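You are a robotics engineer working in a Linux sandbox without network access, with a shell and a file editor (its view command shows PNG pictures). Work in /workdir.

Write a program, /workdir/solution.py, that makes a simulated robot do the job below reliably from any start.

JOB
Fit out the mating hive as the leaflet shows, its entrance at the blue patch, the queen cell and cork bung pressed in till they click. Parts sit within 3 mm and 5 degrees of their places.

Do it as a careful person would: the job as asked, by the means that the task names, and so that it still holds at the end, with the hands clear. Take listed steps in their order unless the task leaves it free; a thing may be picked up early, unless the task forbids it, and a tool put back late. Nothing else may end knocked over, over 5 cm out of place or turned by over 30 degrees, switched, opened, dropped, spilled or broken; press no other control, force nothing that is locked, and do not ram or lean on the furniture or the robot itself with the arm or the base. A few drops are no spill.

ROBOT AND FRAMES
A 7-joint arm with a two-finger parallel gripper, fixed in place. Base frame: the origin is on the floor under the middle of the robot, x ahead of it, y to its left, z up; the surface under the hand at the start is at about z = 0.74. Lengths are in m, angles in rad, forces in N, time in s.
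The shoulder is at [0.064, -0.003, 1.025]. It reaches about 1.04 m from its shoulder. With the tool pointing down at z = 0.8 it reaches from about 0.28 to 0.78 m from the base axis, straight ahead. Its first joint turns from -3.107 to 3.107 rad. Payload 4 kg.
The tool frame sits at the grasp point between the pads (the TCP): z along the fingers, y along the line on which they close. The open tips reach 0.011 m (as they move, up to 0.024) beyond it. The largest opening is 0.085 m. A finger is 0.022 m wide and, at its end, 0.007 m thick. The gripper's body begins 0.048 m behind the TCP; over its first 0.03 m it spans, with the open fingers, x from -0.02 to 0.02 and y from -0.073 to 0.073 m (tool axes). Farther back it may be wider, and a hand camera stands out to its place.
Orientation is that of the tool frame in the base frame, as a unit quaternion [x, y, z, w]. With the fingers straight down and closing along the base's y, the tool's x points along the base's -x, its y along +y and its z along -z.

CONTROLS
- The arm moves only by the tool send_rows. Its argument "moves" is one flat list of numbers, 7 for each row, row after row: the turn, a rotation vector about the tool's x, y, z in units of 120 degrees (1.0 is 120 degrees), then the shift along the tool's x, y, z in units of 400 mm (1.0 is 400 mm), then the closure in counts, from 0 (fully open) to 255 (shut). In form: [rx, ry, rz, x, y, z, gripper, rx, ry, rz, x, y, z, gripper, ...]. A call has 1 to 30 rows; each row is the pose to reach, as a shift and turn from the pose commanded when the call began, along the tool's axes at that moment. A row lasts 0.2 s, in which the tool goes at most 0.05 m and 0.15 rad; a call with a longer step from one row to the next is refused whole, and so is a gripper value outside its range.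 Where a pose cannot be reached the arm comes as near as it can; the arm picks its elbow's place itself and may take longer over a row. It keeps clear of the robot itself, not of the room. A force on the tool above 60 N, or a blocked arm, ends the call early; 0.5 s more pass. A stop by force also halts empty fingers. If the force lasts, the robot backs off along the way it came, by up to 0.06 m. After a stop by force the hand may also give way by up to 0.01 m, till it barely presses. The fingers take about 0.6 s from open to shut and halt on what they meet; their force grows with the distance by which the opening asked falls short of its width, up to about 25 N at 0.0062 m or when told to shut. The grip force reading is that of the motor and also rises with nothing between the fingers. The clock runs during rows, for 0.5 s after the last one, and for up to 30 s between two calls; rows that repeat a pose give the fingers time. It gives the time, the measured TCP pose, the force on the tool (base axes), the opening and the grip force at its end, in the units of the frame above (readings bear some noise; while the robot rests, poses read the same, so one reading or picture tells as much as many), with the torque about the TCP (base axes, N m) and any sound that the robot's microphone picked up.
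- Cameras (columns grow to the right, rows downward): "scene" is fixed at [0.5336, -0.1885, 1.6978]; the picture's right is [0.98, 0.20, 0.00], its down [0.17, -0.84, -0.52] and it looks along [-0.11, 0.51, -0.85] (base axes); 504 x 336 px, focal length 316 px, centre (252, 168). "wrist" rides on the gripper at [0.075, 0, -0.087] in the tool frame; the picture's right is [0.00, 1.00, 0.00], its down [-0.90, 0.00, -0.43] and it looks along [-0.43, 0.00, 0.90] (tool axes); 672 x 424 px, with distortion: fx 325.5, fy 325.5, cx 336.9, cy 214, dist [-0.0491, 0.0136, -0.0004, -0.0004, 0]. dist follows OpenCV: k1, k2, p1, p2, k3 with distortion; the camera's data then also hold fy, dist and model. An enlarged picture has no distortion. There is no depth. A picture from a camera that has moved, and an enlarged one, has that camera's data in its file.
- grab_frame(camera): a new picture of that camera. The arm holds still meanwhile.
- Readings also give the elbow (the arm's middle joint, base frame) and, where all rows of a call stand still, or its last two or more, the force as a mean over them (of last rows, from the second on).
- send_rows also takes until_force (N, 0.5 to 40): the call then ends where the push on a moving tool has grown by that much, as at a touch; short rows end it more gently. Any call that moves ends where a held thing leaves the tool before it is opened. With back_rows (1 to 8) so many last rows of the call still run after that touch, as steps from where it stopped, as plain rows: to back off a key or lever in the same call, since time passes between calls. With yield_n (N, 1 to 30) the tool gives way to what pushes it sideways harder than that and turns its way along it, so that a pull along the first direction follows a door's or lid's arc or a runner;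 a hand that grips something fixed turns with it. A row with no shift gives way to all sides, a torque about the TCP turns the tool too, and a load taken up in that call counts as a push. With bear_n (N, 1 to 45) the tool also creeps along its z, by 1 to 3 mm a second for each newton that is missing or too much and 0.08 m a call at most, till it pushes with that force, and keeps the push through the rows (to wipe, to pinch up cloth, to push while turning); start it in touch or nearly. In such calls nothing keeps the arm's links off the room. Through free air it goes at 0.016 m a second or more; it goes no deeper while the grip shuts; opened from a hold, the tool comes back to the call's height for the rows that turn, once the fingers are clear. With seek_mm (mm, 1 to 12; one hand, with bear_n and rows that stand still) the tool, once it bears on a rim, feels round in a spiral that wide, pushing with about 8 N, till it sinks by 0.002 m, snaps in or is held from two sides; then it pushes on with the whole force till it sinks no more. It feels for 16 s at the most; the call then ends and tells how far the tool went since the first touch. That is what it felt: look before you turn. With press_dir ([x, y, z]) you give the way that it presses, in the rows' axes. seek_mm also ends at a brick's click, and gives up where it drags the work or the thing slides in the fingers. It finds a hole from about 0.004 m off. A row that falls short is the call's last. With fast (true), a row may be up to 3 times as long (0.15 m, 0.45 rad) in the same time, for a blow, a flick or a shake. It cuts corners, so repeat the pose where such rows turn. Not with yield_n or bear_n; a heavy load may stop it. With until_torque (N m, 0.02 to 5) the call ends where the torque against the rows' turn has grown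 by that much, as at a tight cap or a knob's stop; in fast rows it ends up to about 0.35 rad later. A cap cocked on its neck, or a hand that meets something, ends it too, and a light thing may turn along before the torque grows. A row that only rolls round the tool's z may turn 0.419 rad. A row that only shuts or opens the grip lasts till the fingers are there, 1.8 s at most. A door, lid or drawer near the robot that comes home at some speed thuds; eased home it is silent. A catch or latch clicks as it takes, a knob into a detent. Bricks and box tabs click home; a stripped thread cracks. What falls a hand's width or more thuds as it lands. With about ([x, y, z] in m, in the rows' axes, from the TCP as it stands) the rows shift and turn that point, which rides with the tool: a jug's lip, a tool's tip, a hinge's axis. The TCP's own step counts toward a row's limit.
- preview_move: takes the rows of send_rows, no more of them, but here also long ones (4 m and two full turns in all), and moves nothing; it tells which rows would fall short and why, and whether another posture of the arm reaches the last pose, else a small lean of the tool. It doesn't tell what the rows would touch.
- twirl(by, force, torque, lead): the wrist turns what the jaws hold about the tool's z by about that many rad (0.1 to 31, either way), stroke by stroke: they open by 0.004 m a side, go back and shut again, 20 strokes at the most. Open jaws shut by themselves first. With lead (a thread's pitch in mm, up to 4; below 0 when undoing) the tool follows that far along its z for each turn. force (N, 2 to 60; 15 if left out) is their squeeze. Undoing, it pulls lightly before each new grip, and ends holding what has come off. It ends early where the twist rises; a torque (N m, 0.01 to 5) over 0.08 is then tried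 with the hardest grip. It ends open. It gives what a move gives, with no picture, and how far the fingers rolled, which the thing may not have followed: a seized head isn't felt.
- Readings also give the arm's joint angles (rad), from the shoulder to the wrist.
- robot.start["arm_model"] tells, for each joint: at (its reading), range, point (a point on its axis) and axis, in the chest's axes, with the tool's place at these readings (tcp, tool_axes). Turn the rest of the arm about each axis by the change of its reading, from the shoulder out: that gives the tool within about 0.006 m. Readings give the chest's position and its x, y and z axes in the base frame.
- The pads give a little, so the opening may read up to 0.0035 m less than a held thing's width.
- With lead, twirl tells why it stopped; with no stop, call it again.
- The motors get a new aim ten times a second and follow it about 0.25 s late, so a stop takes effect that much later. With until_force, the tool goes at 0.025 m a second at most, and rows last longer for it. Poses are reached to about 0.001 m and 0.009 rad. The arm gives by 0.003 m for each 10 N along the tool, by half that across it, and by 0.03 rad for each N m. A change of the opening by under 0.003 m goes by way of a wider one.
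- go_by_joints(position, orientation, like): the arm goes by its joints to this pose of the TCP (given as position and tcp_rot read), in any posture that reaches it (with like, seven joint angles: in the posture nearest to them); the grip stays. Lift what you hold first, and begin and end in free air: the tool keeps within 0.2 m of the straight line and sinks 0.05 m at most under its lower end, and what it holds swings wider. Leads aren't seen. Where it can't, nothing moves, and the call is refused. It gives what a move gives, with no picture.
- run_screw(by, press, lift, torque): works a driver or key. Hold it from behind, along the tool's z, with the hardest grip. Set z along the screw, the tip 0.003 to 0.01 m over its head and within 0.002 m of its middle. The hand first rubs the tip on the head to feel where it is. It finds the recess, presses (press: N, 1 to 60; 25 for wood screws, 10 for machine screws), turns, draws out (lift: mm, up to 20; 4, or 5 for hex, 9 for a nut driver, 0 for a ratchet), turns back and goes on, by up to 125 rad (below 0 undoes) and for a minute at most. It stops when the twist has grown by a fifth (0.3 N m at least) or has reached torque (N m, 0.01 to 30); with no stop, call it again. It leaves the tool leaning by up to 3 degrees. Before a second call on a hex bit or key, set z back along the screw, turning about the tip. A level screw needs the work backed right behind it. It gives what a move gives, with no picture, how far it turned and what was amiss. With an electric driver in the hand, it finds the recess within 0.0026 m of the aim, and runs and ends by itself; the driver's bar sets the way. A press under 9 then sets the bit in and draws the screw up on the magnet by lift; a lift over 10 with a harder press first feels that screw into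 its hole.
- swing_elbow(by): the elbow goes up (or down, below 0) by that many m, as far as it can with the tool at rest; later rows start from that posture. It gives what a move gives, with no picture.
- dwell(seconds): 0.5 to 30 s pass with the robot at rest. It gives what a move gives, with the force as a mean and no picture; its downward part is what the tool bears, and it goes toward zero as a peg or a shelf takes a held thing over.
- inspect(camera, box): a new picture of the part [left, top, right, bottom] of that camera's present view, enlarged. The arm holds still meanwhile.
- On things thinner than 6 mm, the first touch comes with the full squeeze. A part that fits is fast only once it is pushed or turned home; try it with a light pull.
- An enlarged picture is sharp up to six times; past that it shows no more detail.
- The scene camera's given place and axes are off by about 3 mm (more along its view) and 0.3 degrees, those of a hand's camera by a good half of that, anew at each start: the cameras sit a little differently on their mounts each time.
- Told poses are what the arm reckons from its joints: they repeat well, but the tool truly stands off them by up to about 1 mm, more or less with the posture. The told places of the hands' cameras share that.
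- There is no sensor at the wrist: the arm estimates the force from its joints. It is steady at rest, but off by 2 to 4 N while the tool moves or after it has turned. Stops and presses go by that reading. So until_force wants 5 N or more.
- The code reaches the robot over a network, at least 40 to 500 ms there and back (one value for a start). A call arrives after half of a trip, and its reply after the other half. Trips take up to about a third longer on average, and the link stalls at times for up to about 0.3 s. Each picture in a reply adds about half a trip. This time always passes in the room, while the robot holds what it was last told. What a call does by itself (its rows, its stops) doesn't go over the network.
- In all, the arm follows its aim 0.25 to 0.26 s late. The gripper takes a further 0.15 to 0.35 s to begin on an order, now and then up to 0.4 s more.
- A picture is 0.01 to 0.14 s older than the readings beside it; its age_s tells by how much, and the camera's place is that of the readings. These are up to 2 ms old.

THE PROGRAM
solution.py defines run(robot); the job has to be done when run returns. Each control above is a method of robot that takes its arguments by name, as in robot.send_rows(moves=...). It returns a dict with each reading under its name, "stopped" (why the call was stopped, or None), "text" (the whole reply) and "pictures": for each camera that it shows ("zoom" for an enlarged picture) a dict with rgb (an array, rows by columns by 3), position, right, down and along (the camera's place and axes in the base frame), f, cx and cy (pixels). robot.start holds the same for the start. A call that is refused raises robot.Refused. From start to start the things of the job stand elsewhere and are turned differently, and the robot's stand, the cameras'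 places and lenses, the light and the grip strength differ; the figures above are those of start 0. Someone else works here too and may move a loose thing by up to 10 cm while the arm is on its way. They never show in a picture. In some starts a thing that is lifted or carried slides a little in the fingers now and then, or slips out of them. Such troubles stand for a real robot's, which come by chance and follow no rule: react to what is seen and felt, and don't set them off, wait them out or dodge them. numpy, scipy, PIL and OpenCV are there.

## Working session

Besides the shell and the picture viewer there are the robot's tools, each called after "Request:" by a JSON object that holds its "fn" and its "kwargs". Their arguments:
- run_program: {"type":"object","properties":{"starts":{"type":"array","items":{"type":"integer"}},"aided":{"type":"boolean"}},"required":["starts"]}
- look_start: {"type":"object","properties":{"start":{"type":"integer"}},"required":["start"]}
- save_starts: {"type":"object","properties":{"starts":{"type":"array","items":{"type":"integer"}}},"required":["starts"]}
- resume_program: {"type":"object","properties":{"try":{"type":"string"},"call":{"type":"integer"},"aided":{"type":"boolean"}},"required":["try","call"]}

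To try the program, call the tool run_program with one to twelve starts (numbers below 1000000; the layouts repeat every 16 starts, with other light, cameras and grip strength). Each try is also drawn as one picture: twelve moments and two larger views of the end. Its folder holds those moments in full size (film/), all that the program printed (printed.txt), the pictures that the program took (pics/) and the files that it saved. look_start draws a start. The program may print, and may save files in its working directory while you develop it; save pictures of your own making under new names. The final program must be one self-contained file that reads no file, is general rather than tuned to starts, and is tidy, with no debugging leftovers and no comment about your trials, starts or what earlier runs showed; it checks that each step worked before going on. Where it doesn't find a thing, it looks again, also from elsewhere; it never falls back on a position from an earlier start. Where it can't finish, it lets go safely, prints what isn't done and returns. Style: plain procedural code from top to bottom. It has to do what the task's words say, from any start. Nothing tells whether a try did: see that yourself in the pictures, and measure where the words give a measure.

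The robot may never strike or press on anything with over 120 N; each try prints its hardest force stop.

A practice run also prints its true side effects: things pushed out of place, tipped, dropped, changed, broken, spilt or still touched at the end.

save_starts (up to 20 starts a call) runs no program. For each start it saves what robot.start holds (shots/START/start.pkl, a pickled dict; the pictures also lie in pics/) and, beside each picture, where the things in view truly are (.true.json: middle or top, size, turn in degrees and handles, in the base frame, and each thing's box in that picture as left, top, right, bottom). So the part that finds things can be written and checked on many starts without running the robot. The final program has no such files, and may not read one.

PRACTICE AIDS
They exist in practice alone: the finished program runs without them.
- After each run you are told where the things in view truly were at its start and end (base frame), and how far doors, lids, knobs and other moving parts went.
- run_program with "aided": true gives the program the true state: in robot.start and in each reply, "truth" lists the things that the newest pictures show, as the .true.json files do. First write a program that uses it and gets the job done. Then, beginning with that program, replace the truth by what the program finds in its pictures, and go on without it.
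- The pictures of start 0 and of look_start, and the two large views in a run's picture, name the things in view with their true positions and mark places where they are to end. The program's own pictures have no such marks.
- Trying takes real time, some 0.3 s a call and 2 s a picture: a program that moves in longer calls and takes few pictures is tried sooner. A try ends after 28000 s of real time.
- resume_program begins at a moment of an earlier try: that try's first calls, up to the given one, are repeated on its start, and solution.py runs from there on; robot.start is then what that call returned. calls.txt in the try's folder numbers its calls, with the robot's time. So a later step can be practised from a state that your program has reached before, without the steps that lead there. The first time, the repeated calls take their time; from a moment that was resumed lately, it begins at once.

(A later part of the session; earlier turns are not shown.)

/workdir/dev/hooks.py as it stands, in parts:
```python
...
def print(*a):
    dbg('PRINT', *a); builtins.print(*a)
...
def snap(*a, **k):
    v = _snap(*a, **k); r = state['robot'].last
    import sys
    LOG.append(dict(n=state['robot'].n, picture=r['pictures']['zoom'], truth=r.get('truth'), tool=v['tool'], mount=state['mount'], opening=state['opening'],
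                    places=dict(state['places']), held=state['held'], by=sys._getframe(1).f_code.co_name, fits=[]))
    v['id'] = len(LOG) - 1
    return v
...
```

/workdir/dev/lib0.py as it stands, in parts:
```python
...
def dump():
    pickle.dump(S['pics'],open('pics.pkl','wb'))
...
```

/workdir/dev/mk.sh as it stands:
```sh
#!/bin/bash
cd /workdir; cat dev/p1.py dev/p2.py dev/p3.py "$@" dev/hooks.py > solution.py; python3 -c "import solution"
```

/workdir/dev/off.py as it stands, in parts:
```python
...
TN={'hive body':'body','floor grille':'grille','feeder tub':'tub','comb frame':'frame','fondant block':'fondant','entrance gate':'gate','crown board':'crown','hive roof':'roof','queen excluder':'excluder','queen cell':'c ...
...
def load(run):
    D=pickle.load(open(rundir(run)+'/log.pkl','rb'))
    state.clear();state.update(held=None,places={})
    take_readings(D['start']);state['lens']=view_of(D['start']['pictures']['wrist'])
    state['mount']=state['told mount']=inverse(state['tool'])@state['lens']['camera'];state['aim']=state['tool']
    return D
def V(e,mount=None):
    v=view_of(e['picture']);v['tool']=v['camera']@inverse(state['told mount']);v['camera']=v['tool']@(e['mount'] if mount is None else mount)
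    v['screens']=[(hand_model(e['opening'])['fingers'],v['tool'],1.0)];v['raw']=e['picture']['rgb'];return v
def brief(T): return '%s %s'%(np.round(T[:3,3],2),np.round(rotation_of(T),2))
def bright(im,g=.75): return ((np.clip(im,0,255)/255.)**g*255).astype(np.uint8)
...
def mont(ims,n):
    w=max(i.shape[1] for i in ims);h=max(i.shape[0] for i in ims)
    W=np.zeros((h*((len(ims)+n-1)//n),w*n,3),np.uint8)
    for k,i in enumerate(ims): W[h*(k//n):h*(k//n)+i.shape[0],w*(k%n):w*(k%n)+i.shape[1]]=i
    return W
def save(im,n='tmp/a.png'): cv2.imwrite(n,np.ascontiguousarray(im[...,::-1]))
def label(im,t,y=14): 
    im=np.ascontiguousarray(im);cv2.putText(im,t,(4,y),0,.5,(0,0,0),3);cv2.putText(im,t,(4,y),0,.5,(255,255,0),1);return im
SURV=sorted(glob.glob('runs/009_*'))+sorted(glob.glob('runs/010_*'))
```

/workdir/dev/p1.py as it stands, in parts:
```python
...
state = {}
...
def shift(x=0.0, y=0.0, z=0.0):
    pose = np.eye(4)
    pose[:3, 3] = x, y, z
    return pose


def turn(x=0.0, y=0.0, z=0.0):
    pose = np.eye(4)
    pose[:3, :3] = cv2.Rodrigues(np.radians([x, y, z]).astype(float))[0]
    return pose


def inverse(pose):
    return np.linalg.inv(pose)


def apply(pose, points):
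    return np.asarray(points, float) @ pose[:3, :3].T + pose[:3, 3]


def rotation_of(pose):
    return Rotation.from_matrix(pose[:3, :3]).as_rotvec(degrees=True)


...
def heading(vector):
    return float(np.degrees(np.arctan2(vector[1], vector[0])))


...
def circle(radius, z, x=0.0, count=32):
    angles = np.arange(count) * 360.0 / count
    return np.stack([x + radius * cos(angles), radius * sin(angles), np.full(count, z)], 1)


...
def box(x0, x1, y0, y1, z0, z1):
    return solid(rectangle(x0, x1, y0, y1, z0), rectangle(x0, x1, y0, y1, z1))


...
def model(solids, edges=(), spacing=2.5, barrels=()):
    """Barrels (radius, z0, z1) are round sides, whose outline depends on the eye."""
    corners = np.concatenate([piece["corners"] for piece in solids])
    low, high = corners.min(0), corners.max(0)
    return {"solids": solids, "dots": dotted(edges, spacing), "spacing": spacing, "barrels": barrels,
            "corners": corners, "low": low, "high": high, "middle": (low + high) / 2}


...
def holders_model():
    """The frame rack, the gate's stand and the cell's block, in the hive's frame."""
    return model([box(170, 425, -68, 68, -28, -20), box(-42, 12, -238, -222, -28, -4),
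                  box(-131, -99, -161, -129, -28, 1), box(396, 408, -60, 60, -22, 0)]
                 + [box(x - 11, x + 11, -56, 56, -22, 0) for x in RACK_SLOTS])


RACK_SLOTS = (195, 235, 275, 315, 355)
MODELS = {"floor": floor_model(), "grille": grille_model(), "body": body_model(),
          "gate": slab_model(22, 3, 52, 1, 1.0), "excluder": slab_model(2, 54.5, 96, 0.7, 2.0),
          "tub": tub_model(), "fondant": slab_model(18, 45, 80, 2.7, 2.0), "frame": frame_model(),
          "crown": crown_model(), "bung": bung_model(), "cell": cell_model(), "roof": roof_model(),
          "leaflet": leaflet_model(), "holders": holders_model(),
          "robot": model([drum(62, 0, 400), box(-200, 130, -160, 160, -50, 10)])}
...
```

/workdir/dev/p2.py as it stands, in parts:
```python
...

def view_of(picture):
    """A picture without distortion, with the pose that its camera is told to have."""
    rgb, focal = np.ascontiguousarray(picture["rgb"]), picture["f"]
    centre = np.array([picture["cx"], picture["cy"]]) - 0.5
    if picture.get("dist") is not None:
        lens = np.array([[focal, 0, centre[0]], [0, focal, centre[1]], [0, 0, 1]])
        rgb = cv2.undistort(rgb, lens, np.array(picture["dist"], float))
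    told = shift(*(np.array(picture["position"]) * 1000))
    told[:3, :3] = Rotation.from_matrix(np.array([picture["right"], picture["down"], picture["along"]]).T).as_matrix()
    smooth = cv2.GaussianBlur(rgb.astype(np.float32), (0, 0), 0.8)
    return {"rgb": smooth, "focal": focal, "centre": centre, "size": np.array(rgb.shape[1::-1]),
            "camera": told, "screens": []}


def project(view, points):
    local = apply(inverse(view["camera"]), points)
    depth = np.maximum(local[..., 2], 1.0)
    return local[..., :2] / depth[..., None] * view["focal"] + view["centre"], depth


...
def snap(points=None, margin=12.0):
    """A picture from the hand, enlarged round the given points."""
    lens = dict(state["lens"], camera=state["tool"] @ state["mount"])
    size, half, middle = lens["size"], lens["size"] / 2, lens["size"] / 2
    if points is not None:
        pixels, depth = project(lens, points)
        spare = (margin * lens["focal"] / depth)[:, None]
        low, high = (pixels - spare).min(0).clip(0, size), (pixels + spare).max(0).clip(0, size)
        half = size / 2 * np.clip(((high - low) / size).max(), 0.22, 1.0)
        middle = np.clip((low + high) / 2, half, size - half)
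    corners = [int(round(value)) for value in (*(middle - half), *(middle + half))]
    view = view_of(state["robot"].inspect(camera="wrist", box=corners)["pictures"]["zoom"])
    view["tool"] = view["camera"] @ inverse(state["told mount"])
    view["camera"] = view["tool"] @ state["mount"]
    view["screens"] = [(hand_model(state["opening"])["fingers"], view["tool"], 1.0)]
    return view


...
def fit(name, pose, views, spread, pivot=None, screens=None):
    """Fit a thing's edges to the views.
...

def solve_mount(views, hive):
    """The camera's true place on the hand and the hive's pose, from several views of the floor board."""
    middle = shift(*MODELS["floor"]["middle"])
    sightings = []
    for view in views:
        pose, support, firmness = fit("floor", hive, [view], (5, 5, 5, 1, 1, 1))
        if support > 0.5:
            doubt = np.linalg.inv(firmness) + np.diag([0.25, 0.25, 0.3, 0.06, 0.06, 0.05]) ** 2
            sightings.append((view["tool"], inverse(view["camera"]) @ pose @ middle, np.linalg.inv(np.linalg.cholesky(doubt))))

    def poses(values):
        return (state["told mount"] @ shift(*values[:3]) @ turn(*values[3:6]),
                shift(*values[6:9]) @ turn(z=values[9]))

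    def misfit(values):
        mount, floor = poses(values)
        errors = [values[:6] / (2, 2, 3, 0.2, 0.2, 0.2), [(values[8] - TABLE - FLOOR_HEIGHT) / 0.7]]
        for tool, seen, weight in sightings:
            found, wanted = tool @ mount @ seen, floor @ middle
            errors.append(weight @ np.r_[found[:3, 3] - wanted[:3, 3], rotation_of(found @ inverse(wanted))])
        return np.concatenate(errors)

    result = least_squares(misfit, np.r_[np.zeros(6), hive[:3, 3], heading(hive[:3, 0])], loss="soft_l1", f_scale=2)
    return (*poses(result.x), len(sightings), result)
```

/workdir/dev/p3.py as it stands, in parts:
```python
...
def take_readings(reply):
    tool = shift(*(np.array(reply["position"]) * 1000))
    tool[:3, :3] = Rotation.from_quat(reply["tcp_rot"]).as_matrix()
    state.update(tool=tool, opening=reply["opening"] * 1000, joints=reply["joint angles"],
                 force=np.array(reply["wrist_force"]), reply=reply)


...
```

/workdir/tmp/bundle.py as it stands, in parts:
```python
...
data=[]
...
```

```bash
cd /workdir && cat > tmp/t.py <<'EOF'
exec(open('/workdir/dev/off.py').read())
for run in ('004_start0','006_start2','007_start15'):
    P=pickle.load(open(f'runs/{run}/pics.pkl','rb'))
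    print(run,[np.round((np.array(p['position'])-p['tp'])@p['tR']*1000,1).tolist() for p in P[:10]])
for s in (0,2,15,4):
    S=pickle.load(open(f'shots/{s}/start.pkl','rb'));take_readings(S);w=S['pictures']['wrist']
    print(s,brief(inverse(state['tool'])@view_of(w)['camera']),S['position'],S['arm_model']['tcp'],{k:v for k,v in w.items() if k!='rgb'})
print(S.keys());print(S['text'])
D=load(SURV[0]);print({k:v for k,v in D['log'][0]['picture'].items() if k!='rgb'})
EOF
python3 tmp/t.py
```

```text
004_start0 [[76.7, 0.3, -87.1], [76.7, 0.3, -87.1], [76.7, 0.6, -86.8], [76.4, 0.8, -86.6], [76.7, 0.7, -86.8], [76.8, 0.8, -86.6], [77.1, 0.6, -86.9], [77.2, 0.7, -87.0], [76.5, 0.5, -87.1], [76.6, 0.6, -87.0]]
006_start2 [[76.4, -0.8, -87.6], [206.6, -670.1, -785.8], [76.4, -0.8, -87.6], [206.6, -670.1, -785.8], [76.4, -0.8, -87.6], [206.6, -670.1, -785.8], [-265.5, -730.4, -855.5], [73.5, -0.5, -87.9], [-395.2, 223.2, -792.3], [75.7, -1.3, -87.8]]
007_start15 [[73.1, 0.0, -87.7], [73.1, 0.0, -87.7], [73.1, 0.0, -87.7], [73.1, 0.0, -87.7], [73.1, 0.0, -87.8], [73.1, 0.0, -87.8], [75.0, -1.7, -88.1], [75.0, -1.7, -88.1], [75.0, -1.7, -88.1], [73.7, -0.4, -88.7]]
0 [ 73.5   0.9 -88. ] [-19.94 -20.01  88.39] [0.3011, 0.3387, 1.0699] [0.3011, 0.3386, 0.0451] {'position': array([0.23, 0.34, 1.16]), 'right': array([ 0.,  1., -0.]), 'down': array([ 0.9 , -0.  ,  0.43]), 'along': array([ 0.43, -0.  , -0.9 ]), 'f': 325.5, 'cx': 336.9, 'cy': 214.0, 'fy': 325.5, 'dist': array([-0.05,  0.01, -0.  , -0.  ,  0.  ]), 'model': 'radial', 'age_s': 0.025}
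2 [ 74.62   1.62 -87.85] [-19.97 -20.02  88.39] [0.4562, -0.0611, 1.0765] [0.4561, -0.0609, 0.0518] {'position': array([ 0.38, -0.06,  1.16]), 'right': array([ 0.,  1., -0.]), 'down': array([0.9 , 0.  , 0.43]), 'along': array([ 0.43, -0.  , -0.9 ]), 'f': 325.5, 'cx': 336.9, 'cy': 214.0, 'fy': 325.5, 'dist': array([-0.05,  0.01, -0.  , -0.  ,  0.  ]), 'model': 'radial', 'age_s': 0.043}
15 [ 76.28  -1.28 -87.95] [-20.04 -20.07  88.48] [0.4663, 0.0969, 1.0992] [0.4665, 0.097, 0.0744] {'position': array([0.39, 0.1 , 1.19]), 'right': array([ 0.,  1., -0.]), 'down': array([ 0.9 , -0.  ,  0.43]), 'along': array([ 0.43, -0.  , -0.9 ]), 'f': 325.5, 'cx': 336.9, 'cy': 214.0, 'fy': 325.5, 'dist': array([-0.05,  0.01, -0.  , -0.  ,  0.  ]), 'model': 'radial', 'age_s': 0.03}
4 [ 76.4  -1.4 -88.2] [-19.93 -19.93  88.46] [0.4773, -0.03, 1.0876] [0.4772, -0.03, 0.0628] {'position': array([ 0.4 , -0.03,  1.18]), 'right': array([0., 1., 0.]), 'down': array([ 0.9 , -0.  ,  0.43]), 'along': array([ 0.43, -0.  , -0.9 ]), 'f': 325.5, 'cx': 336.9, 'cy': 214.0, 'fy': 325.5, 'dist': array([-0.05,  0.01, -0.  , -0.  ,  0.  ]), 'model': 'radial', 'age_s': 0.016}
dict_keys(['stopped', 'text', 'clock', 'position', 'tcp_rot', 'wrist_force', 'torque', 'opening', 'grip_force', 'joint angles', 'elbow', 'chest position', 'chest axes', 'pictures', 'arm_model'])
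clock: 0.0
position: [0.4773, -0.03, 1.0876]
tcp_rot: [0.0, 1.0, 0.0, 0.0]
wrist_force: [0.0, 0.0, 0.0]
torque: [0.0, 0.0, 0.0]
opening: 0.0853
grip_force: 0.0
joint angles: [-0.855, 0.578, -1.384, 1.4, 0.567, 1.613, 2.674]
elbow: [0.199, -0.1772, 1.3812]
chest position: [-0.0001, 0.0, 1.0249]
chest axes: [[1.0, 0.0, 0.0], [0.0, 1.0, 0.0], [0.0, 0.0, 1.0]]
{'position': array([0.41, 0.35, 1.22]), 'right': array([ 0.71, -0.71, -0.  ]), 'down': array([-0.64, -0.64,  0.43]), 'along': array([-0.3, -0.3, -0.9]), 'f': 309.8, 'cx': 336.3, 'cy': 212.8, 'age_s': 0.031}
```

```bash
cd /workdir && cat > tmp/t.py <<'EOF'
exec(open('/workdir/dev/off.py').read())
for run in ('004_start0','006_start2','007_start15'):
    P=[p for p in pickle.load(open(f'runs/{run}/pics.pkl','rb')) if np.linalg.norm(np.array(p['position'])-p['tp'])<.2]
    print(run)
    for p in P[::max(1,len(P)//9)]: print(p['tp']*1000,(np.array(p['position'])-p['tp'])*1000-p['tR']@(75,0,-87),p['tR'][:,0],p['tR'][:,2])
EOF
python3 tmp/t.py
```

```text
004_start0
[402.6 445.6 969.3] [1.27 0.81 0.86] [0.63 0.64 0.43] [ 0.31  0.3  -0.9 ]
[633.  251.1 989.2] [1.56 0.79 0.54] [0.64 0.64 0.43] [ 0.3   0.31 -0.9 ]
[529.2  95.3 999.7] [1.65 0.66 0.6 ] [0.64 0.64 0.43] [ 0.31  0.3  -0.9 ]
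[353.3 240.1 969.3] [1.79 0.99 0.82] [0.64 0.64 0.43] [ 0.31  0.3  -0.9 ]
[247.2 311.1 959.5] [1.29 0.59 0.72] [0.64 0.64 0.43] [ 0.31  0.3  -0.9 ]
[275.2 403.6 959. ] [1.17 0.51 1.  ] [0.64 0.64 0.43] [ 0.3  0.3 -0.9]
[179.9 387.9 938.9] [1.19 1.36 1.31] [0.64 0.64 0.43] [ 0.31  0.3  -0.9 ]
[  29.2  612.2 1009. ] [1.67 0.99 1.14] [0.64 0.64 0.43] [ 0.31  0.3  -0.9 ]
[ 173.2  759.  1018. ] [1.34 0.84 0.89] [-0.56  0.71  0.43] [-0.27  0.34 -0.9 ]
006_start2
[449.8  29.8 880.2] [0.66 1.47 0.6 ] [0.82 0.57 0.  ] [ 0. -0. -1.]
[449.8  29.8 880.2] [0.66 1.47 0.6 ] [0.82 0.57 0.  ] [ 0. -0. -1.]
[449.8  29.8 880.2] [0.66 1.47 0.6 ] [0.82 0.57 0.  ] [ 0. -0. -1.]
[475.  316.9 870.1] [0.48 1.53 0.92] [ 0.05 -1.   -0.  ] [-0.01  0.   -1.  ]
[544.  195.6 869.7] [0.64 1.35 0.76] [ 1.    0.05 -0.  ] [-0. -0. -1.]
007_start15
[424.5 467.1 924.9] [-1.34 -1.37  0.73] [ 0.71  0.7  -0.  ] [-0.  0. -1.]
[424.5 467.1 924.9] [-1.34 -1.37  0.73] [ 0.71  0.7  -0.  ] [-0.  0. -1.]
[424.5 467.1 924.8] [-1.34 -1.37  0.83] [ 0.71  0.7  -0.  ] [-0.  0. -1.]
[379.4 181.4 958.5] [-1.63 -0.86  0.9 ] [-0.61  0.51 -0.6 ] [ 0.46 -0.39 -0.8 ]
[379.4 181.4 958.5] [-1.63 -0.86  0.9 ] [-0.61  0.51 -0.6 ] [ 0.46 -0.39 -0.8 ]
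[588.7 -39.3 999.3] [-1.72 -1.03  1.  ] [0.64 0.64 0.43] [ 0.3   0.31 -0.9 ]
[254.4 402.7 981.5] [-1.35 -1.19  0.94] [ 0.68 -0.47 -0.56] [-0.46  0.33 -0.83]
[515.6 164.4 981.9] [-1.73 -1.38  0.79] [-0.78 -0.55 -0.29] [ 0.24  0.17 -0.96]
[ 431.2  497.1 1040.8] [-1.37 -1.25  0.71] [-0.67 -0.56 -0.48] [ 0.37  0.31 -0.88]
[ 431.2  497.1 1040.8] [-1.37 -1.25  0.71] [-0.67 -0.56 -0.48] [ 0.37  0.31 -0.88]
```

```bash
cd /workdir
python3 - <<'EOF'
s=open('dev/p2.py').read()
s=s.replace('''def view_of(picture):''','''MOUNT = shift(75, 0, -87) @ turn(y=-25.5) @ turn(z=90)


def view_of(picture):''',1)
s=s.replace('''    view = view_of(state["robot"].inspect(camera="wrist", box=corners)["pictures"]["zoom"])
    view["tool"] = view["camera"] @ inverse(state["told mount"])
''','''    take_readings(state["robot"].inspect(camera="wrist", box=corners))
    view = view_of(state["reply"]["pictures"]["zoom"])
    state["tool"][:3, :3] = (view["camera"] @ inverse(MOUNT))[:3, :3]
    view["tool"] = state["tool"]
''')
s=s.replace('state["told mount"]','MOUNT')
open('dev/p2.py','w').write(s)
s=open('dev/off.py').read()
s=s.replace("state['mount']=state['told mount']=inverse(state['tool'])@state['lens']['camera']","state['mount']=state['told mount']=MOUNT;state['woff']=(state['lens']['camera']@inverse(MOUNT))[:3,3]-state['tool'][:3,3]")
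s=s.replace("v['tool']=v['camera']@inverse(state['told mount'])","v['tool']=e['tool'] if 'new' in e else shift(*-state['woff'])@v['camera']@inverse(MOUNT)")
open('dev/off.py','w').write(s)
s=open('dev/hooks.py').read()
s=s.replace("LOG.append(dict(n=","LOG.append(dict(new=1, n=")
open('dev/hooks.py','w').write(s)
EOF
grep -n "inspect" dev/lib0.py | head; sed -n 1,12p runs/009_start16/calls.txt | cut -c1-300
cat > tmp/t.py <<'EOF'
exec(open('/workdir/dev/off.py').read())
print(brief(MOUNT))
C={}
for run in SURV:
    D=load(run);L=D['log'];hive=L[0]['hive']
    m,h,n,r=solve_mount([V(e,MOUNT) for e in L[1:4]+L[5:]],hive)
    C[run]=(m,h)
    print(run[-2:],state['woff'],'|',brief(m),'|',brief(inverse(hive)@h),n,r.x[:6])
pickle.dump(C,open('tmp/cal.pkl','wb'))
EOF
python3 tmp/t.py; python3 tmp/bundle.py 1 3 3 1 .5
```

```text
37:    r=S['robot'].grab_frame(camera='wrist') if box is None else S['robot'].inspect(camera='wrist',box=[int(b) for b in box])
1 1.4 s send_rows
2 8.9 s go_by_joints
3 10.2 s send_rows
4 10.3 s inspect
5 15.6 s send_rows
6 15.6 s inspect
7 22.4 s send_rows
8 24.3 s send_rows
9 24.4 s inspect
10 29.2 s send_rows
11 29.3 s inspect
12 29.4 s inspect
[ 75.   0. -87.] [-20.   -20.    88.38]
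16 [-1.52 -0.73  0.97] | [ 77.5    0.24 -88.19] [-19.91 -19.84  88.37] | [-0.32  1.33  0.3 ] [ 0.    0.   -0.01] 9 [ 0.24 -1.75 -2.15  0.15  0.05 -0.01]
17 [-0.93 -1.08  0.78] | [ 75.44   2.15 -90.82] [-19.86 -20.19  88.44] | [ 0.24  0.61 -0.16] [ 0.    0.   -0.04] 9 [ 2.15  1.25 -3.64 -0.03 -0.22  0.02]
18 [-1.73  0.64  0.78] | [ 75.8   -0.04 -87.04] [-19.83 -19.87  88.37] | [ 0.29 -0.29 -0.03] [ 0.    0.   -0.05] 9 [-0.04 -0.7  -0.38  0.19 -0.02 -0.03]
19 [0.73 1.44 0.65] | [ 73.65   0.38 -86.24] [-19.88 -19.95  88.3 ] | [0.56 0.29 0.11] [ 0.    0.   -0.11] 9 [ 0.38  0.89  1.26  0.1  -0.03 -0.1 ]
20 [1.17 0.74 1.05] | [ 76.94  -1.34 -85.93] [-20.09 -20.03  88.41] | [-0.51  2.08  0.12] [0.   0.   0.01] 9 [-1.34 -2.21  0.13 -0.07  0.02  0.05]
21 [-0.8  -1.25  1.  ] | [ 74.15  -0.93 -88.02] [-20.06 -20.04  88.34] | [-0.44  0.41  0.27] [0.   0.   0.03] 9 [-0.93  1.21 -0.55 -0.07  0.02 -0.03]
22 [1.32 0.82 0.64] | [ 74.91   0.88 -88.78] [-19.83 -19.88  88.39] | [-1.01  0.44  0.26] [0.   0.   0.04] 9 [ 0.88  0.85 -1.57  0.19 -0.03 -0.02]
23 [1.43 0.69 0.64] | [ 76.31  -1.3  -88.28] [-20.08 -19.82  88.46] | [-0.7  -0.13  0.24] [ 0.    0.   -0.02] 9 [-1.3  -0.63 -1.72  0.07  0.15  0.11]
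24 [ 0.38 -1.14  0.6 ] | [ 76.3   -0.43 -88.05] [-19.92 -20.11  88.54] | [-0.58  0.24 -0.2 ] [0.   0.   0.05] 10 [-0.43 -0.73 -1.5  -0.01 -0.15  0.13]
25 [1.   1.68 0.91] | [ 74.92   0.9  -85.9 ] [-19.99 -20.02  88.61] | [-0.47 -0.08  0.28] [ 0.    0.   -0.01] 10 [ 0.9  -0.4   1.02  0.   -0.07  0.22]
26 [-1.87  0.23  0.74] | [ 77.09  -0.82 -90.6 ] [-20.07 -19.83  88.45] | [-0.32 -0.19  0.31] [ 0.    0.   -0.03] 9 [-0.82 -0.33 -4.14  0.06  0.14  0.1 ]
27 [1.6  1.4  1.19] | [ 73.62  -0.74 -83.47] [-20.08 -19.81  88.48] | [-0.86  0.88  0.12] [ 0.    0.   -0.02] 9 [-0.74 -0.28  3.78  0.07  0.15  0.13]
28 [-1.31  0.81  0.89] | [ 72.59  -1.98 -84.15] [-19.83 -19.91  88.43] | [-0.88  1.    0.25] [ 0.    0.   -0.03] 9 [-1.98  0.95  3.61  0.17 -0.06  0.02]
29 [ 1.03 -1.2   0.72] | [ 74.21  -1.38 -87.57] [-20.05 -20.02  88.33] | [ 0.18  1.2  -0.17] [ 0.    0.   -0.03] 10 [-1.38  0.96 -0.18 -0.04  0.03 -0.03]
30 [-1.13 -1.27  1.09] | [ 77.63   0.34 -88.11] [-19.72 -19.9   88.39] | [-0.7   0.26 -0.02] [ 0.    0.   -0.03] 9 [ 0.34 -1.89 -2.14  0.24 -0.11 -0.04]
31 [-1.43 -0.44  0.68] | [ 75.95  -2.46 -87.14] [-20.03 -19.74  88.54] | [-0.87 -0.01  0.  ] [ 0.    0.   -0.02] 9 [-2.46 -0.8  -0.54  0.15  0.15  0.18]
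[ 42.62   1.55   7.36 -26.62  10.98  10.97] [0.06 0.02 0.03 0.23 0.25 0.02]
[ 42.64   1.55   7.12 -26.49  11.08  10.96] [0.06 0.02 0.05 0.23 0.25 0.02]
16 s0.71 [-0.02 -2.01 -2.28  0.1   0.12 -0.  ] [ 0.2   0.15  0.19 -0.24 -0.21] z 767.71 rms 0.406 nu [0.19 0.22 0.1  0.04 0.03 0.02]
17 s0.78 [ 1.96  1.15 -3.78 -0.03 -0.21 -0.02] [ 0.03 -0.27 -0.14 -0.28 -0.07] z 768.03 rms 0.406 nu [0.2  0.19 0.19 0.03 0.03 0.02]
18 s0.71 [ 0.66 -0.48 -1.29  0.36 -0.14 -0.07] [ 0.39 -0.04 -0.78 -0.    0.04] z 767.99 rms 0.361 nu [0.16 0.07 0.21 0.01 0.02 0.01]
19 s0.72 [ 0.45  0.11  1.32  0.02  0.05 -0.08] [ 0.17  0.49 -0.11 -0.26 -0.23] z 767.53 rms 0.368 nu [0.22 0.23 0.19 0.04 0.03 0.02]
20 s0.76 [-1.01 -1.52 -0.27  0.   -0.08  0.  ] [ 0.14 -0.23  0.15 -0.17 -0.11] z 768.43 rms 0.417 nu [0.22 0.11 0.12 0.02 0.03 0.02]
21 s0.75 [-1.33  0.34 -0.84 -0.    0.09  0.  ] [ 0.14  0.07 -1.26 -0.11  0.02] z 768.18 rms 0.460 nu [0.12 0.22 0.2  0.03 0.01 0.02]
22 s0.70 [ 1.09  1.35 -2.79  0.21 -0.02 -0.02] [ 0.42  0.24  0.2  -0.19 -0.18] z 768.27 rms 0.326 nu [0.15 0.11 0.07 0.01 0.02 0.02]
23 s0.71 [-1.04 -1.13 -2.22  0.02  0.16  0.06] [ 0.25  0.31 -0.18 -0.15 -0.14] z 767.89 rms 0.331 nu [0.15 0.14 0.12 0.02 0.02 0.01]
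24 s0.81 [-0.36 -1.04 -2.17 -0.04 -0.13  0.13] [ 0.19  0.22 -0.17 -0.08 -0.1 ] z 767.83 rms 0.438 nu [0.15 0.1  0.18 0.02 0.02 0.02]
25 s0.74 [ 1.   -0.28  0.33  0.04 -0.07  0.2 ] [ 0.34  0.12 -0.24 -0.13 -0.22] z 768.14 rms 0.326 nu [0.09 0.08 0.07 0.02 0.01 0.02]
26 s0.72 [-0.58 -0.35 -4.25  0.18  0.08  0.11] [ 0.19 -0.16 -0.52 -0.3  -0.03] z 768.40 rms 0.422 nu [0.2  0.16 0.16 0.03 0.03 0.02]
27 s0.79 [-0.47 -0.51  3.56 -0.02  0.14  0.1 ] [ 0.22  0.19  0.37 -0.23 -0.18] z 767.70 rms 0.405 nu [0.19 0.17 0.1  0.03 0.02 0.01]
28 s0.72 [-1.73  0.99  3.04  0.2  -0.01  0.01] [ 0.37  0.53 -0.15 -0.21 -0.14] z 767.87 rms 0.412 nu [0.17 0.1  0.13 0.02 0.02 0.02]
29 s0.73 [-1.2   1.89 -1.29 -0.   -0.   -0.04] [ 0.23  0.    0.27 -0.25 -0.15] z 768.63 rms 0.374 nu [0.13 0.09 0.12 0.01 0.02 0.01]
30 s0.70 [ 0.49 -2.66 -2.35  0.32 -0.11 -0.06] [ 0.21  0.08 -1.18 -0.24 -0.04] z 767.86 rms 0.417 nu [0.24 0.17 0.23 0.02 0.02 0.01]
31 s0.74 [-1.66 -1.08 -0.78  0.08  0.12  0.09] [ 0.16  0.49  0.22 -0.26 -0.17] z 767.70 rms 0.386 nu [0.2  0.23 0.1  0.04 0.03 0.02]
[ 42.65   1.55   6.67 -26.45  11.13  10.97] [0.06 0.02 0.02 0.23 0.25 0.02]
sd [0.08 0.08 0.16 0.06 0.05 0.04 0.16 0.33 0.43 0.13 0.07 0.16 0.16 0.4  0.05]
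mean [ -0.23  -0.33  -1.     0.09  -0.     0.03   0.23   0.14  -0.21  -0.19  -0.12 471.32 319.06 768.01]
std [  1.06   1.22   2.13   0.12   0.11   0.08   0.1    0.24   0.48   0.08   0.08  58.86 210.05   0.3 ]
```

```bash
cd /workdir && cat >> dev/off.py <<'EOF'
def rect(v,T,z,xr,yr,s=4,axis=2,step=10,g=.7):
    xs=np.arange(xr[0],xr[1],1/s);ys=np.arange(yr[1],yr[0],-1/s);X,Y=np.meshgrid(xs,ys)
    L=[X,Y];L.insert(axis,X*0+z)
    q=project(v,apply(T,np.stack(L,-1)))[0].astype(np.float32)
    im=bright(cv2.remap(v['raw'],q[...,0],q[...,1],cv2.INTER_CUBIC),g)
    for x in range(int(np.ceil(xr[0]/step))*step,xr[1],step):
        cv2.putText(im,str(x),(int((x-xr[0])*s)-10,10),0,.35,(0,255,255))
        for y in range(int(np.ceil(yr[0]/step))*step,yr[1],step):
            cv2.circle(im,(int((x-xr[0])*s),int((yr[1]-y)*s)),1,(0,255,255),-1)
            cv2.putText(im,str(y),(0,int((yr[1]-y)*s)+3),0,.35,(0,255,255))
    return im
EOF
cat >> tmp/bundle.py <<'EOF'
ims=[]
for d in data[1:4]:
    x=d['x'];v=dict(d['fv'],camera=d['told']@shift(*x[6:9])@turn(*x[9:12]))
    for yr in((-58,-36),(36,58)): ims.append(rect(v,np.eye(4),11,yr,(-32,15),12,0,5))
save(mont(ims,6))
pickle.dump({d['run']:(d['told']@shift(*d['x'][6:9])@turn(*d['x'][9:12]),shift(*d['x'][17:20])@turn(z=d['x'][20])) for d in data},open('tmp/cal2.pkl','wb'))
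EOF
python3 tmp/bundle.py .001 .001 .001 .001 .001 | tail -22
```

```text
[ 42.63   1.55   7.37 -26.58  10.95  10.96] [0.04 0.02 0.03 0.15 0.17 0.02]
[ 42.64   1.55   7.1  -26.52  10.96  10.95] [0.04 0.02 0.05 0.15 0.17 0.02]
16 s0.73 [-0.01 -1.9  -2.23  0.14  0.09 -0.01] [-0. -0. -0. -0. -0.] z 767.77 rms 0.410 nu [0.19 0.26 0.09 0.04 0.02 0.01]
17 s0.80 [ 1.99  1.28 -3.89 -0.02 -0.18 -0.02] [-0. -0. -0. -0. -0.] z 767.76 rms 0.407 nu [0.2  0.22 0.2  0.03 0.02 0.01]
18 s0.72 [ 0.64 -0.41 -0.86  0.25 -0.13 -0.07] [ 0. -0. -0.  0.  0.] z 768.66 rms 0.369 nu [0.2  0.07 0.25 0.01 0.03 0.01]
19 s0.73 [ 0.44  0.27  1.33  0.03 -0.02 -0.08] [-0.  0. -0. -0. -0.] z 767.44 rms 0.378 nu [0.23 0.27 0.21 0.03 0.02 0.02]
20 s0.80 [-1.   -1.42 -0.25  0.03 -0.05  0.  ] [-0. -0. -0. -0. -0.] z 768.54 rms 0.415 nu [0.22 0.12 0.13 0.02 0.03 0.02]
21 s0.76 [-1.34  0.49 -0.68 -0.15  0.08 -0.  ] [ 0.  0. -0. -0.  0.] z 768.06 rms 0.465 nu [0.18 0.21 0.2  0.03 0.02 0.02]
22 s0.71 [ 1.06  1.43 -2.5   0.24 -0.05 -0.02] [ 0.  0. -0. -0. -0.] z 768.89 rms 0.331 nu [0.15 0.17 0.07 0.02 0.02 0.02]
23 s0.73 [-1.06 -1.   -2.05  0.    0.12  0.06] [ 0.  0. -0. -0. -0.] z 768.13 rms 0.334 nu [0.16 0.17 0.12 0.03 0.02 0.01]
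24 s0.81 [-0.38 -0.94 -2.04 -0.06 -0.16  0.13] [ 0.  0. -0. -0. -0.] z 768.04 rms 0.437 nu [0.16 0.12 0.19 0.02 0.02 0.02]
25 s0.76 [ 1.02 -0.14  0.58  0.02 -0.09  0.21] [ 0.  0. -0. -0. -0.] z 768.48 rms 0.332 nu [0.09 0.12 0.08 0.02 0.01 0.01]
26 s0.75 [-0.57 -0.21 -4.15  0.12  0.1   0.11] [ 0. -0. -0. -0. -0.] z 768.40 rms 0.424 nu [0.22 0.19 0.18 0.03 0.03 0.02]
27 s0.81 [-0.47 -0.41  3.59  0.04  0.11  0.1 ] [-0.  0. -0. -0. -0.] z 767.93 rms 0.407 nu [0.19 0.22 0.07 0.03 0.02 0.01]
28 s0.74 [-1.77  1.1   3.27  0.18 -0.07  0.01] [ 0.  0. -0. -0. -0.] z 768.32 rms 0.416 nu [0.18 0.15 0.11 0.02 0.02 0.01]
29 s0.76 [-1.2   1.99 -1.22  0.05 -0.   -0.04] [ 0.  0. -0. -0. -0.] z 768.86 rms 0.374 nu [0.13 0.11 0.13 0.01 0.01 0.01]
30 s0.72 [ 0.48 -2.47 -2.17  0.18 -0.12 -0.06] [ 0.  0. -0. -0. -0.] z 767.73 rms 0.425 nu [0.28 0.2  0.24 0.02 0.02 0.01]
31 s0.75 [-1.68 -0.96 -0.8   0.13  0.05  0.1 ] [-0.  0. -0. -0. -0.] z 767.76 rms 0.389 nu [0.18 0.26 0.12 0.04 0.02 0.01]
[ 42.64   1.55   6.67 -26.51  10.98  10.95] [0.04 0.02 0.02 0.15 0.17 0.02]
sd [0.08 0.07 0.06 0.03 0.03 0.04 0.   0.   0.   0.   0.   0.15 0.15 0.16 0.05]
mean [ -0.24  -0.21  -0.88   0.07  -0.02   0.03   0.     0.    -0.    -0.    -0.   471.37 319.07 768.17]
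std [  1.06   1.21   2.14   0.11   0.1    0.08   0.     0.     0.     0.     0.    58.88 210.05   0.42]
```

View /workdir/tmp/a.png

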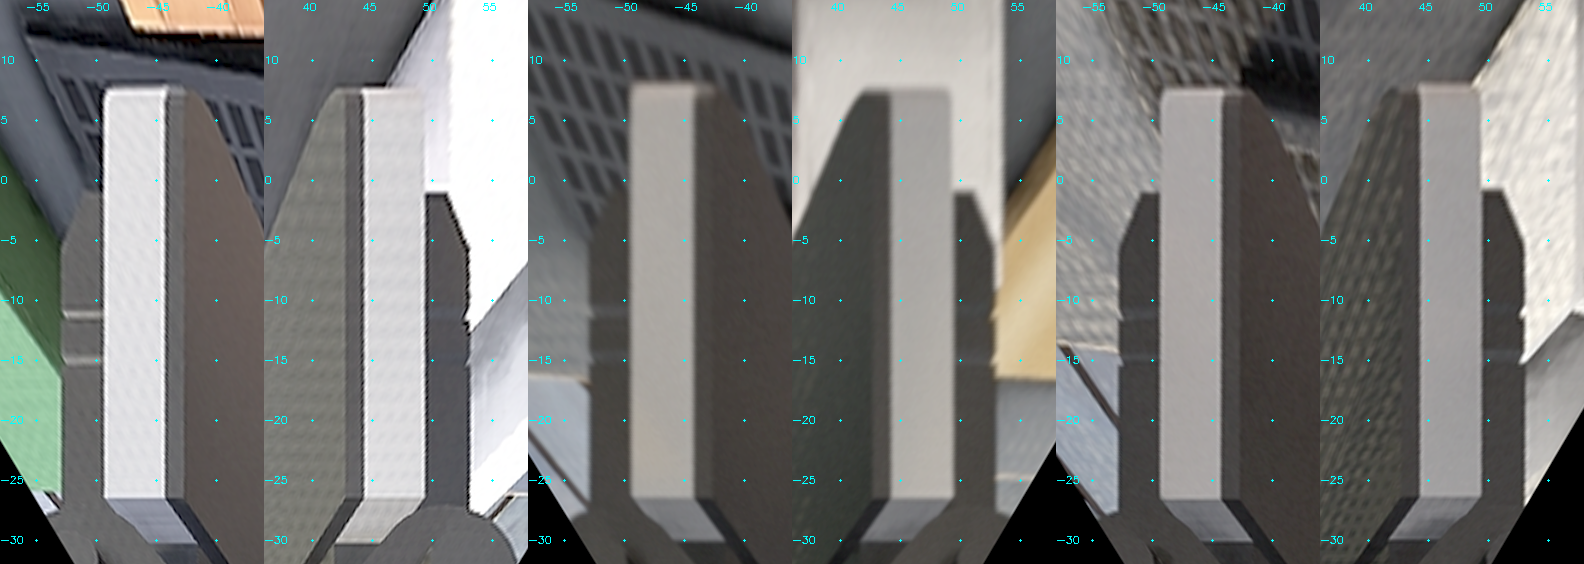

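```bash
cd /workdir && python3 - <<'EOF'
s=open('dev/p1.py').read()
s=s.replace('''RACK_SLOTS = (''','''def pads_model():
    """The pads of the wide open fingers, in the tool's frame."""
    edges = []
    for side in (-1, 1):
        edges += [((x, y * side, -26), (x, y * side, 6)) for x, y in ((11, 44.19), (11, 49.31), (-11, 42.64))]
        edges += [((-x, 42.64 * side, z), (x, 42.64 * side, z)) for x, z in ((6, 11), (10, -26.5))]
        edges += [((11, 44.5 * side, -26.5), (11, 49 * side, -26.5))]
    return model([box(-11, 11, 42.64 * side, 49.31 * side, -26.5, 11) for side in (-1, 1)], edges, spacing=1.0)


RACK_SLOTS = (''',1).replace('''"holders": holders_model(),''','''"holders": holders_model(), "pads": pads_model(),''')
open('dev/p1.py','w').write(s)
s=open('dev/p2.py').read()
s=s[:s.index('def solve_mount')]+'''def solve_mount(views, hive):
    """The camera's true place on the hand and the hive's pose, from views of the pads and the floor board."""
    on_hand = [dict(view, camera=MOUNT, screens=[]) for view in views]
    pose, _, firmness = fit("pads", np.eye(4), on_hand, (2, 2, 3, 0.4, 0.4, 0.4), screens=[])
    sightings = [("pads", np.eye(4), inverse(MOUNT) @ pose, np.linalg.inv(firmness))]
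    for view in views:
        pose, support, firmness = fit("floor", hive, [view], (5, 5, 5, 1, 1, 1))
        if support > 0.5:
            doubt = np.linalg.inv(firmness) + np.diag([0.25, 0.25, 0.3, 0.15, 0.15, 0.05]) ** 2
            sightings.append(("floor", view["tool"], inverse(view["camera"]) @ pose, doubt))

    def poses(values):
        return MOUNT @ shift(*values[:3]) @ turn(*values[3:6]), shift(*values[6:9]) @ turn(z=values[9])

    def misfit(values):
        mount, floor = poses(values)
        errors = [values[:6] / (2, 2, 3, 0.15, 0.15, 0.15)]
        for name, tool, seen, doubt in sightings:
            middle = shift(*MODELS[name]["middle"])
            found, wanted = tool @ mount @ seen @ middle, floor @ middle if name == "floor" else middle
            error = np.r_[found[:3, 3] - wanted[:3, 3], rotation_of(found @ inverse(wanted))]
            errors.append(np.linalg.solve(np.linalg.cholesky(doubt), error))
        return np.concatenate(errors)

    first = np.r_[np.zeros(6), hive[:3, 3], heading(hive[:3, 0])]
    return poses(least_squares(misfit, first, loss="soft_l1", f_scale=2).x)


'''
open('dev/p2.py','w').write(s)
EOF
cat > tmp/t.py <<'EOF'
exec(open('/workdir/dev/off.py').read())
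C=pickle.load(open('tmp/cal2.pkl','rb'));R={}
for run in SURV:
    D=load(run);L=D['log'];hive=L[0]['hive'];m0,h0=C[run];W=[V(e,MOUNT) for e in L]
    for k,idx in dict(f=[4],fs=[4,5,6,7,8,9,10,11],r2=[1,2,4],r3=[1,2,3,4],r3n=[1,2,3],all=range(12)).items():
        m,h=solve_mount([W[i] for i in idx],hive);d=m@inverse(m0)
        R.setdefault(k,[]).append(np.r_[d[:3,3],rotation_of(d),(h-h0)[:3,3]])
for k in R: print(k,np.mean(R[k],0),np.std(R[k],0),np.abs(R[k]).max(0))
EOF
python3 tmp/t.py
```

```text
f [-0.16 -0.01  0.07  0.   -0.08 -0.02 -0.31 -0.45  0.29] [0.05 0.02 0.04 0.09 0.1  0.07 0.44 0.46 0.18] [0.25 0.07 0.15 0.14 0.25 0.21 1.07 1.15 0.59]
fs [-0.16 -0.    0.07 -0.    0.03  0.01  0.06  0.07  0.39] [0.03 0.01 0.03 0.04 0.07 0.02 0.38 0.33 0.24] [0.21 0.02 0.12 0.08 0.13 0.05 0.7  0.62 0.79]
r2 [-0.14 -0.02  0.08  0.01  0.01 -0.02 -0.06 -0.18 -0.08] [0.02 0.02 0.02 0.03 0.03 0.06 0.11 0.08 0.1 ] [0.17 0.06 0.11 0.07 0.06 0.16 0.31 0.34 0.3 ]
r3 [-0.14 -0.02  0.07  0.01  0.01 -0.01 -0.08 -0.18  0.03] [0.02 0.02 0.02 0.03 0.02 0.06 0.11 0.1  0.07] [0.17 0.06 0.1  0.07 0.05 0.15 0.35 0.41 0.16]
r3n [-0.15 -0.02  0.08  0.    0.01 -0.02 -0.07 -0.15 -0.04] [0.02 0.02 0.03 0.03 0.03 0.06 0.1  0.09 0.09] [0.17 0.07 0.11 0.07 0.05 0.16 0.29 0.34 0.28]
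all [-0.17 -0.01  0.08 -0.    0.    0.01 -0.01 -0.09  0.23] [0.02 0.01 0.03 0.01 0.02 0.02 0.11 0.07 0.18] [0.2  0.03 0.13 0.04 0.03 0.04 0.21 0.29 0.53]
```

```bash
cd /workdir
cat >> dev/off.py <<'EOF'
def true_pose(t):
    k=TN[t['name']];c=np.array(t['centre'])*1000
    if k=='body': return shift(*c)@turn(z=t['yaw'])@shift(0,5,-50)
    return shift(*c)@turn(z=t['yaw'])@turn(y=t.get('tilt',0) if k=='cell' else 0)@shift(0,0,-MODELS[k]['middle'][2])
def true_places(entries):
    T={};fr={}
    for e in entries:
        for t in e['truth'] or []:
            if t['name'] not in TN: continue
            if TN[t['name']]=='frame': fr[round(t['centre'][1]*100)]=true_pose(t)
            else: T[TN[t['name']]]=true_pose(t)
    for i,k in enumerate(sorted(fr,reverse=True)): T['frame %d'%(i+1)]=fr[k]
    return T
EOF
cat > tmp/t.py <<'EOF'
exec(open('/workdir/dev/off.py').read())
C=pickle.load(open('tmp/cal2.pkl','rb'));ims=[]
for run in SURV:
    D=load(run);L=D['log']
    if run[-2:] in('17','31'): print([t for t in L[8]['truth'] if t['name'] in('queen cell',)])
    ims.append(label(L[8]['picture']['rgb'][:330,80:580].copy(),run[-2:]))
save(mont(ims,4))
EOF
python3 tmp/t.py
```

```text
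[{'name': 'queen cell', 'centre': [0.308, 0.355, 0.759], 'size': [0.024, 0.024, 0.038], 'yaw': 67.0, 'tilt': 180, 'foot_top_z': [0.74, 0.778]}]
[{'name': 'queen cell', 'centre': [0.206, 0.466, 0.752], 'size': [0.024, 0.024, 0.038], 'yaw': -133.0, 'tilt': 90, 'foot_top_z': [0.735, 0.768]}]
```

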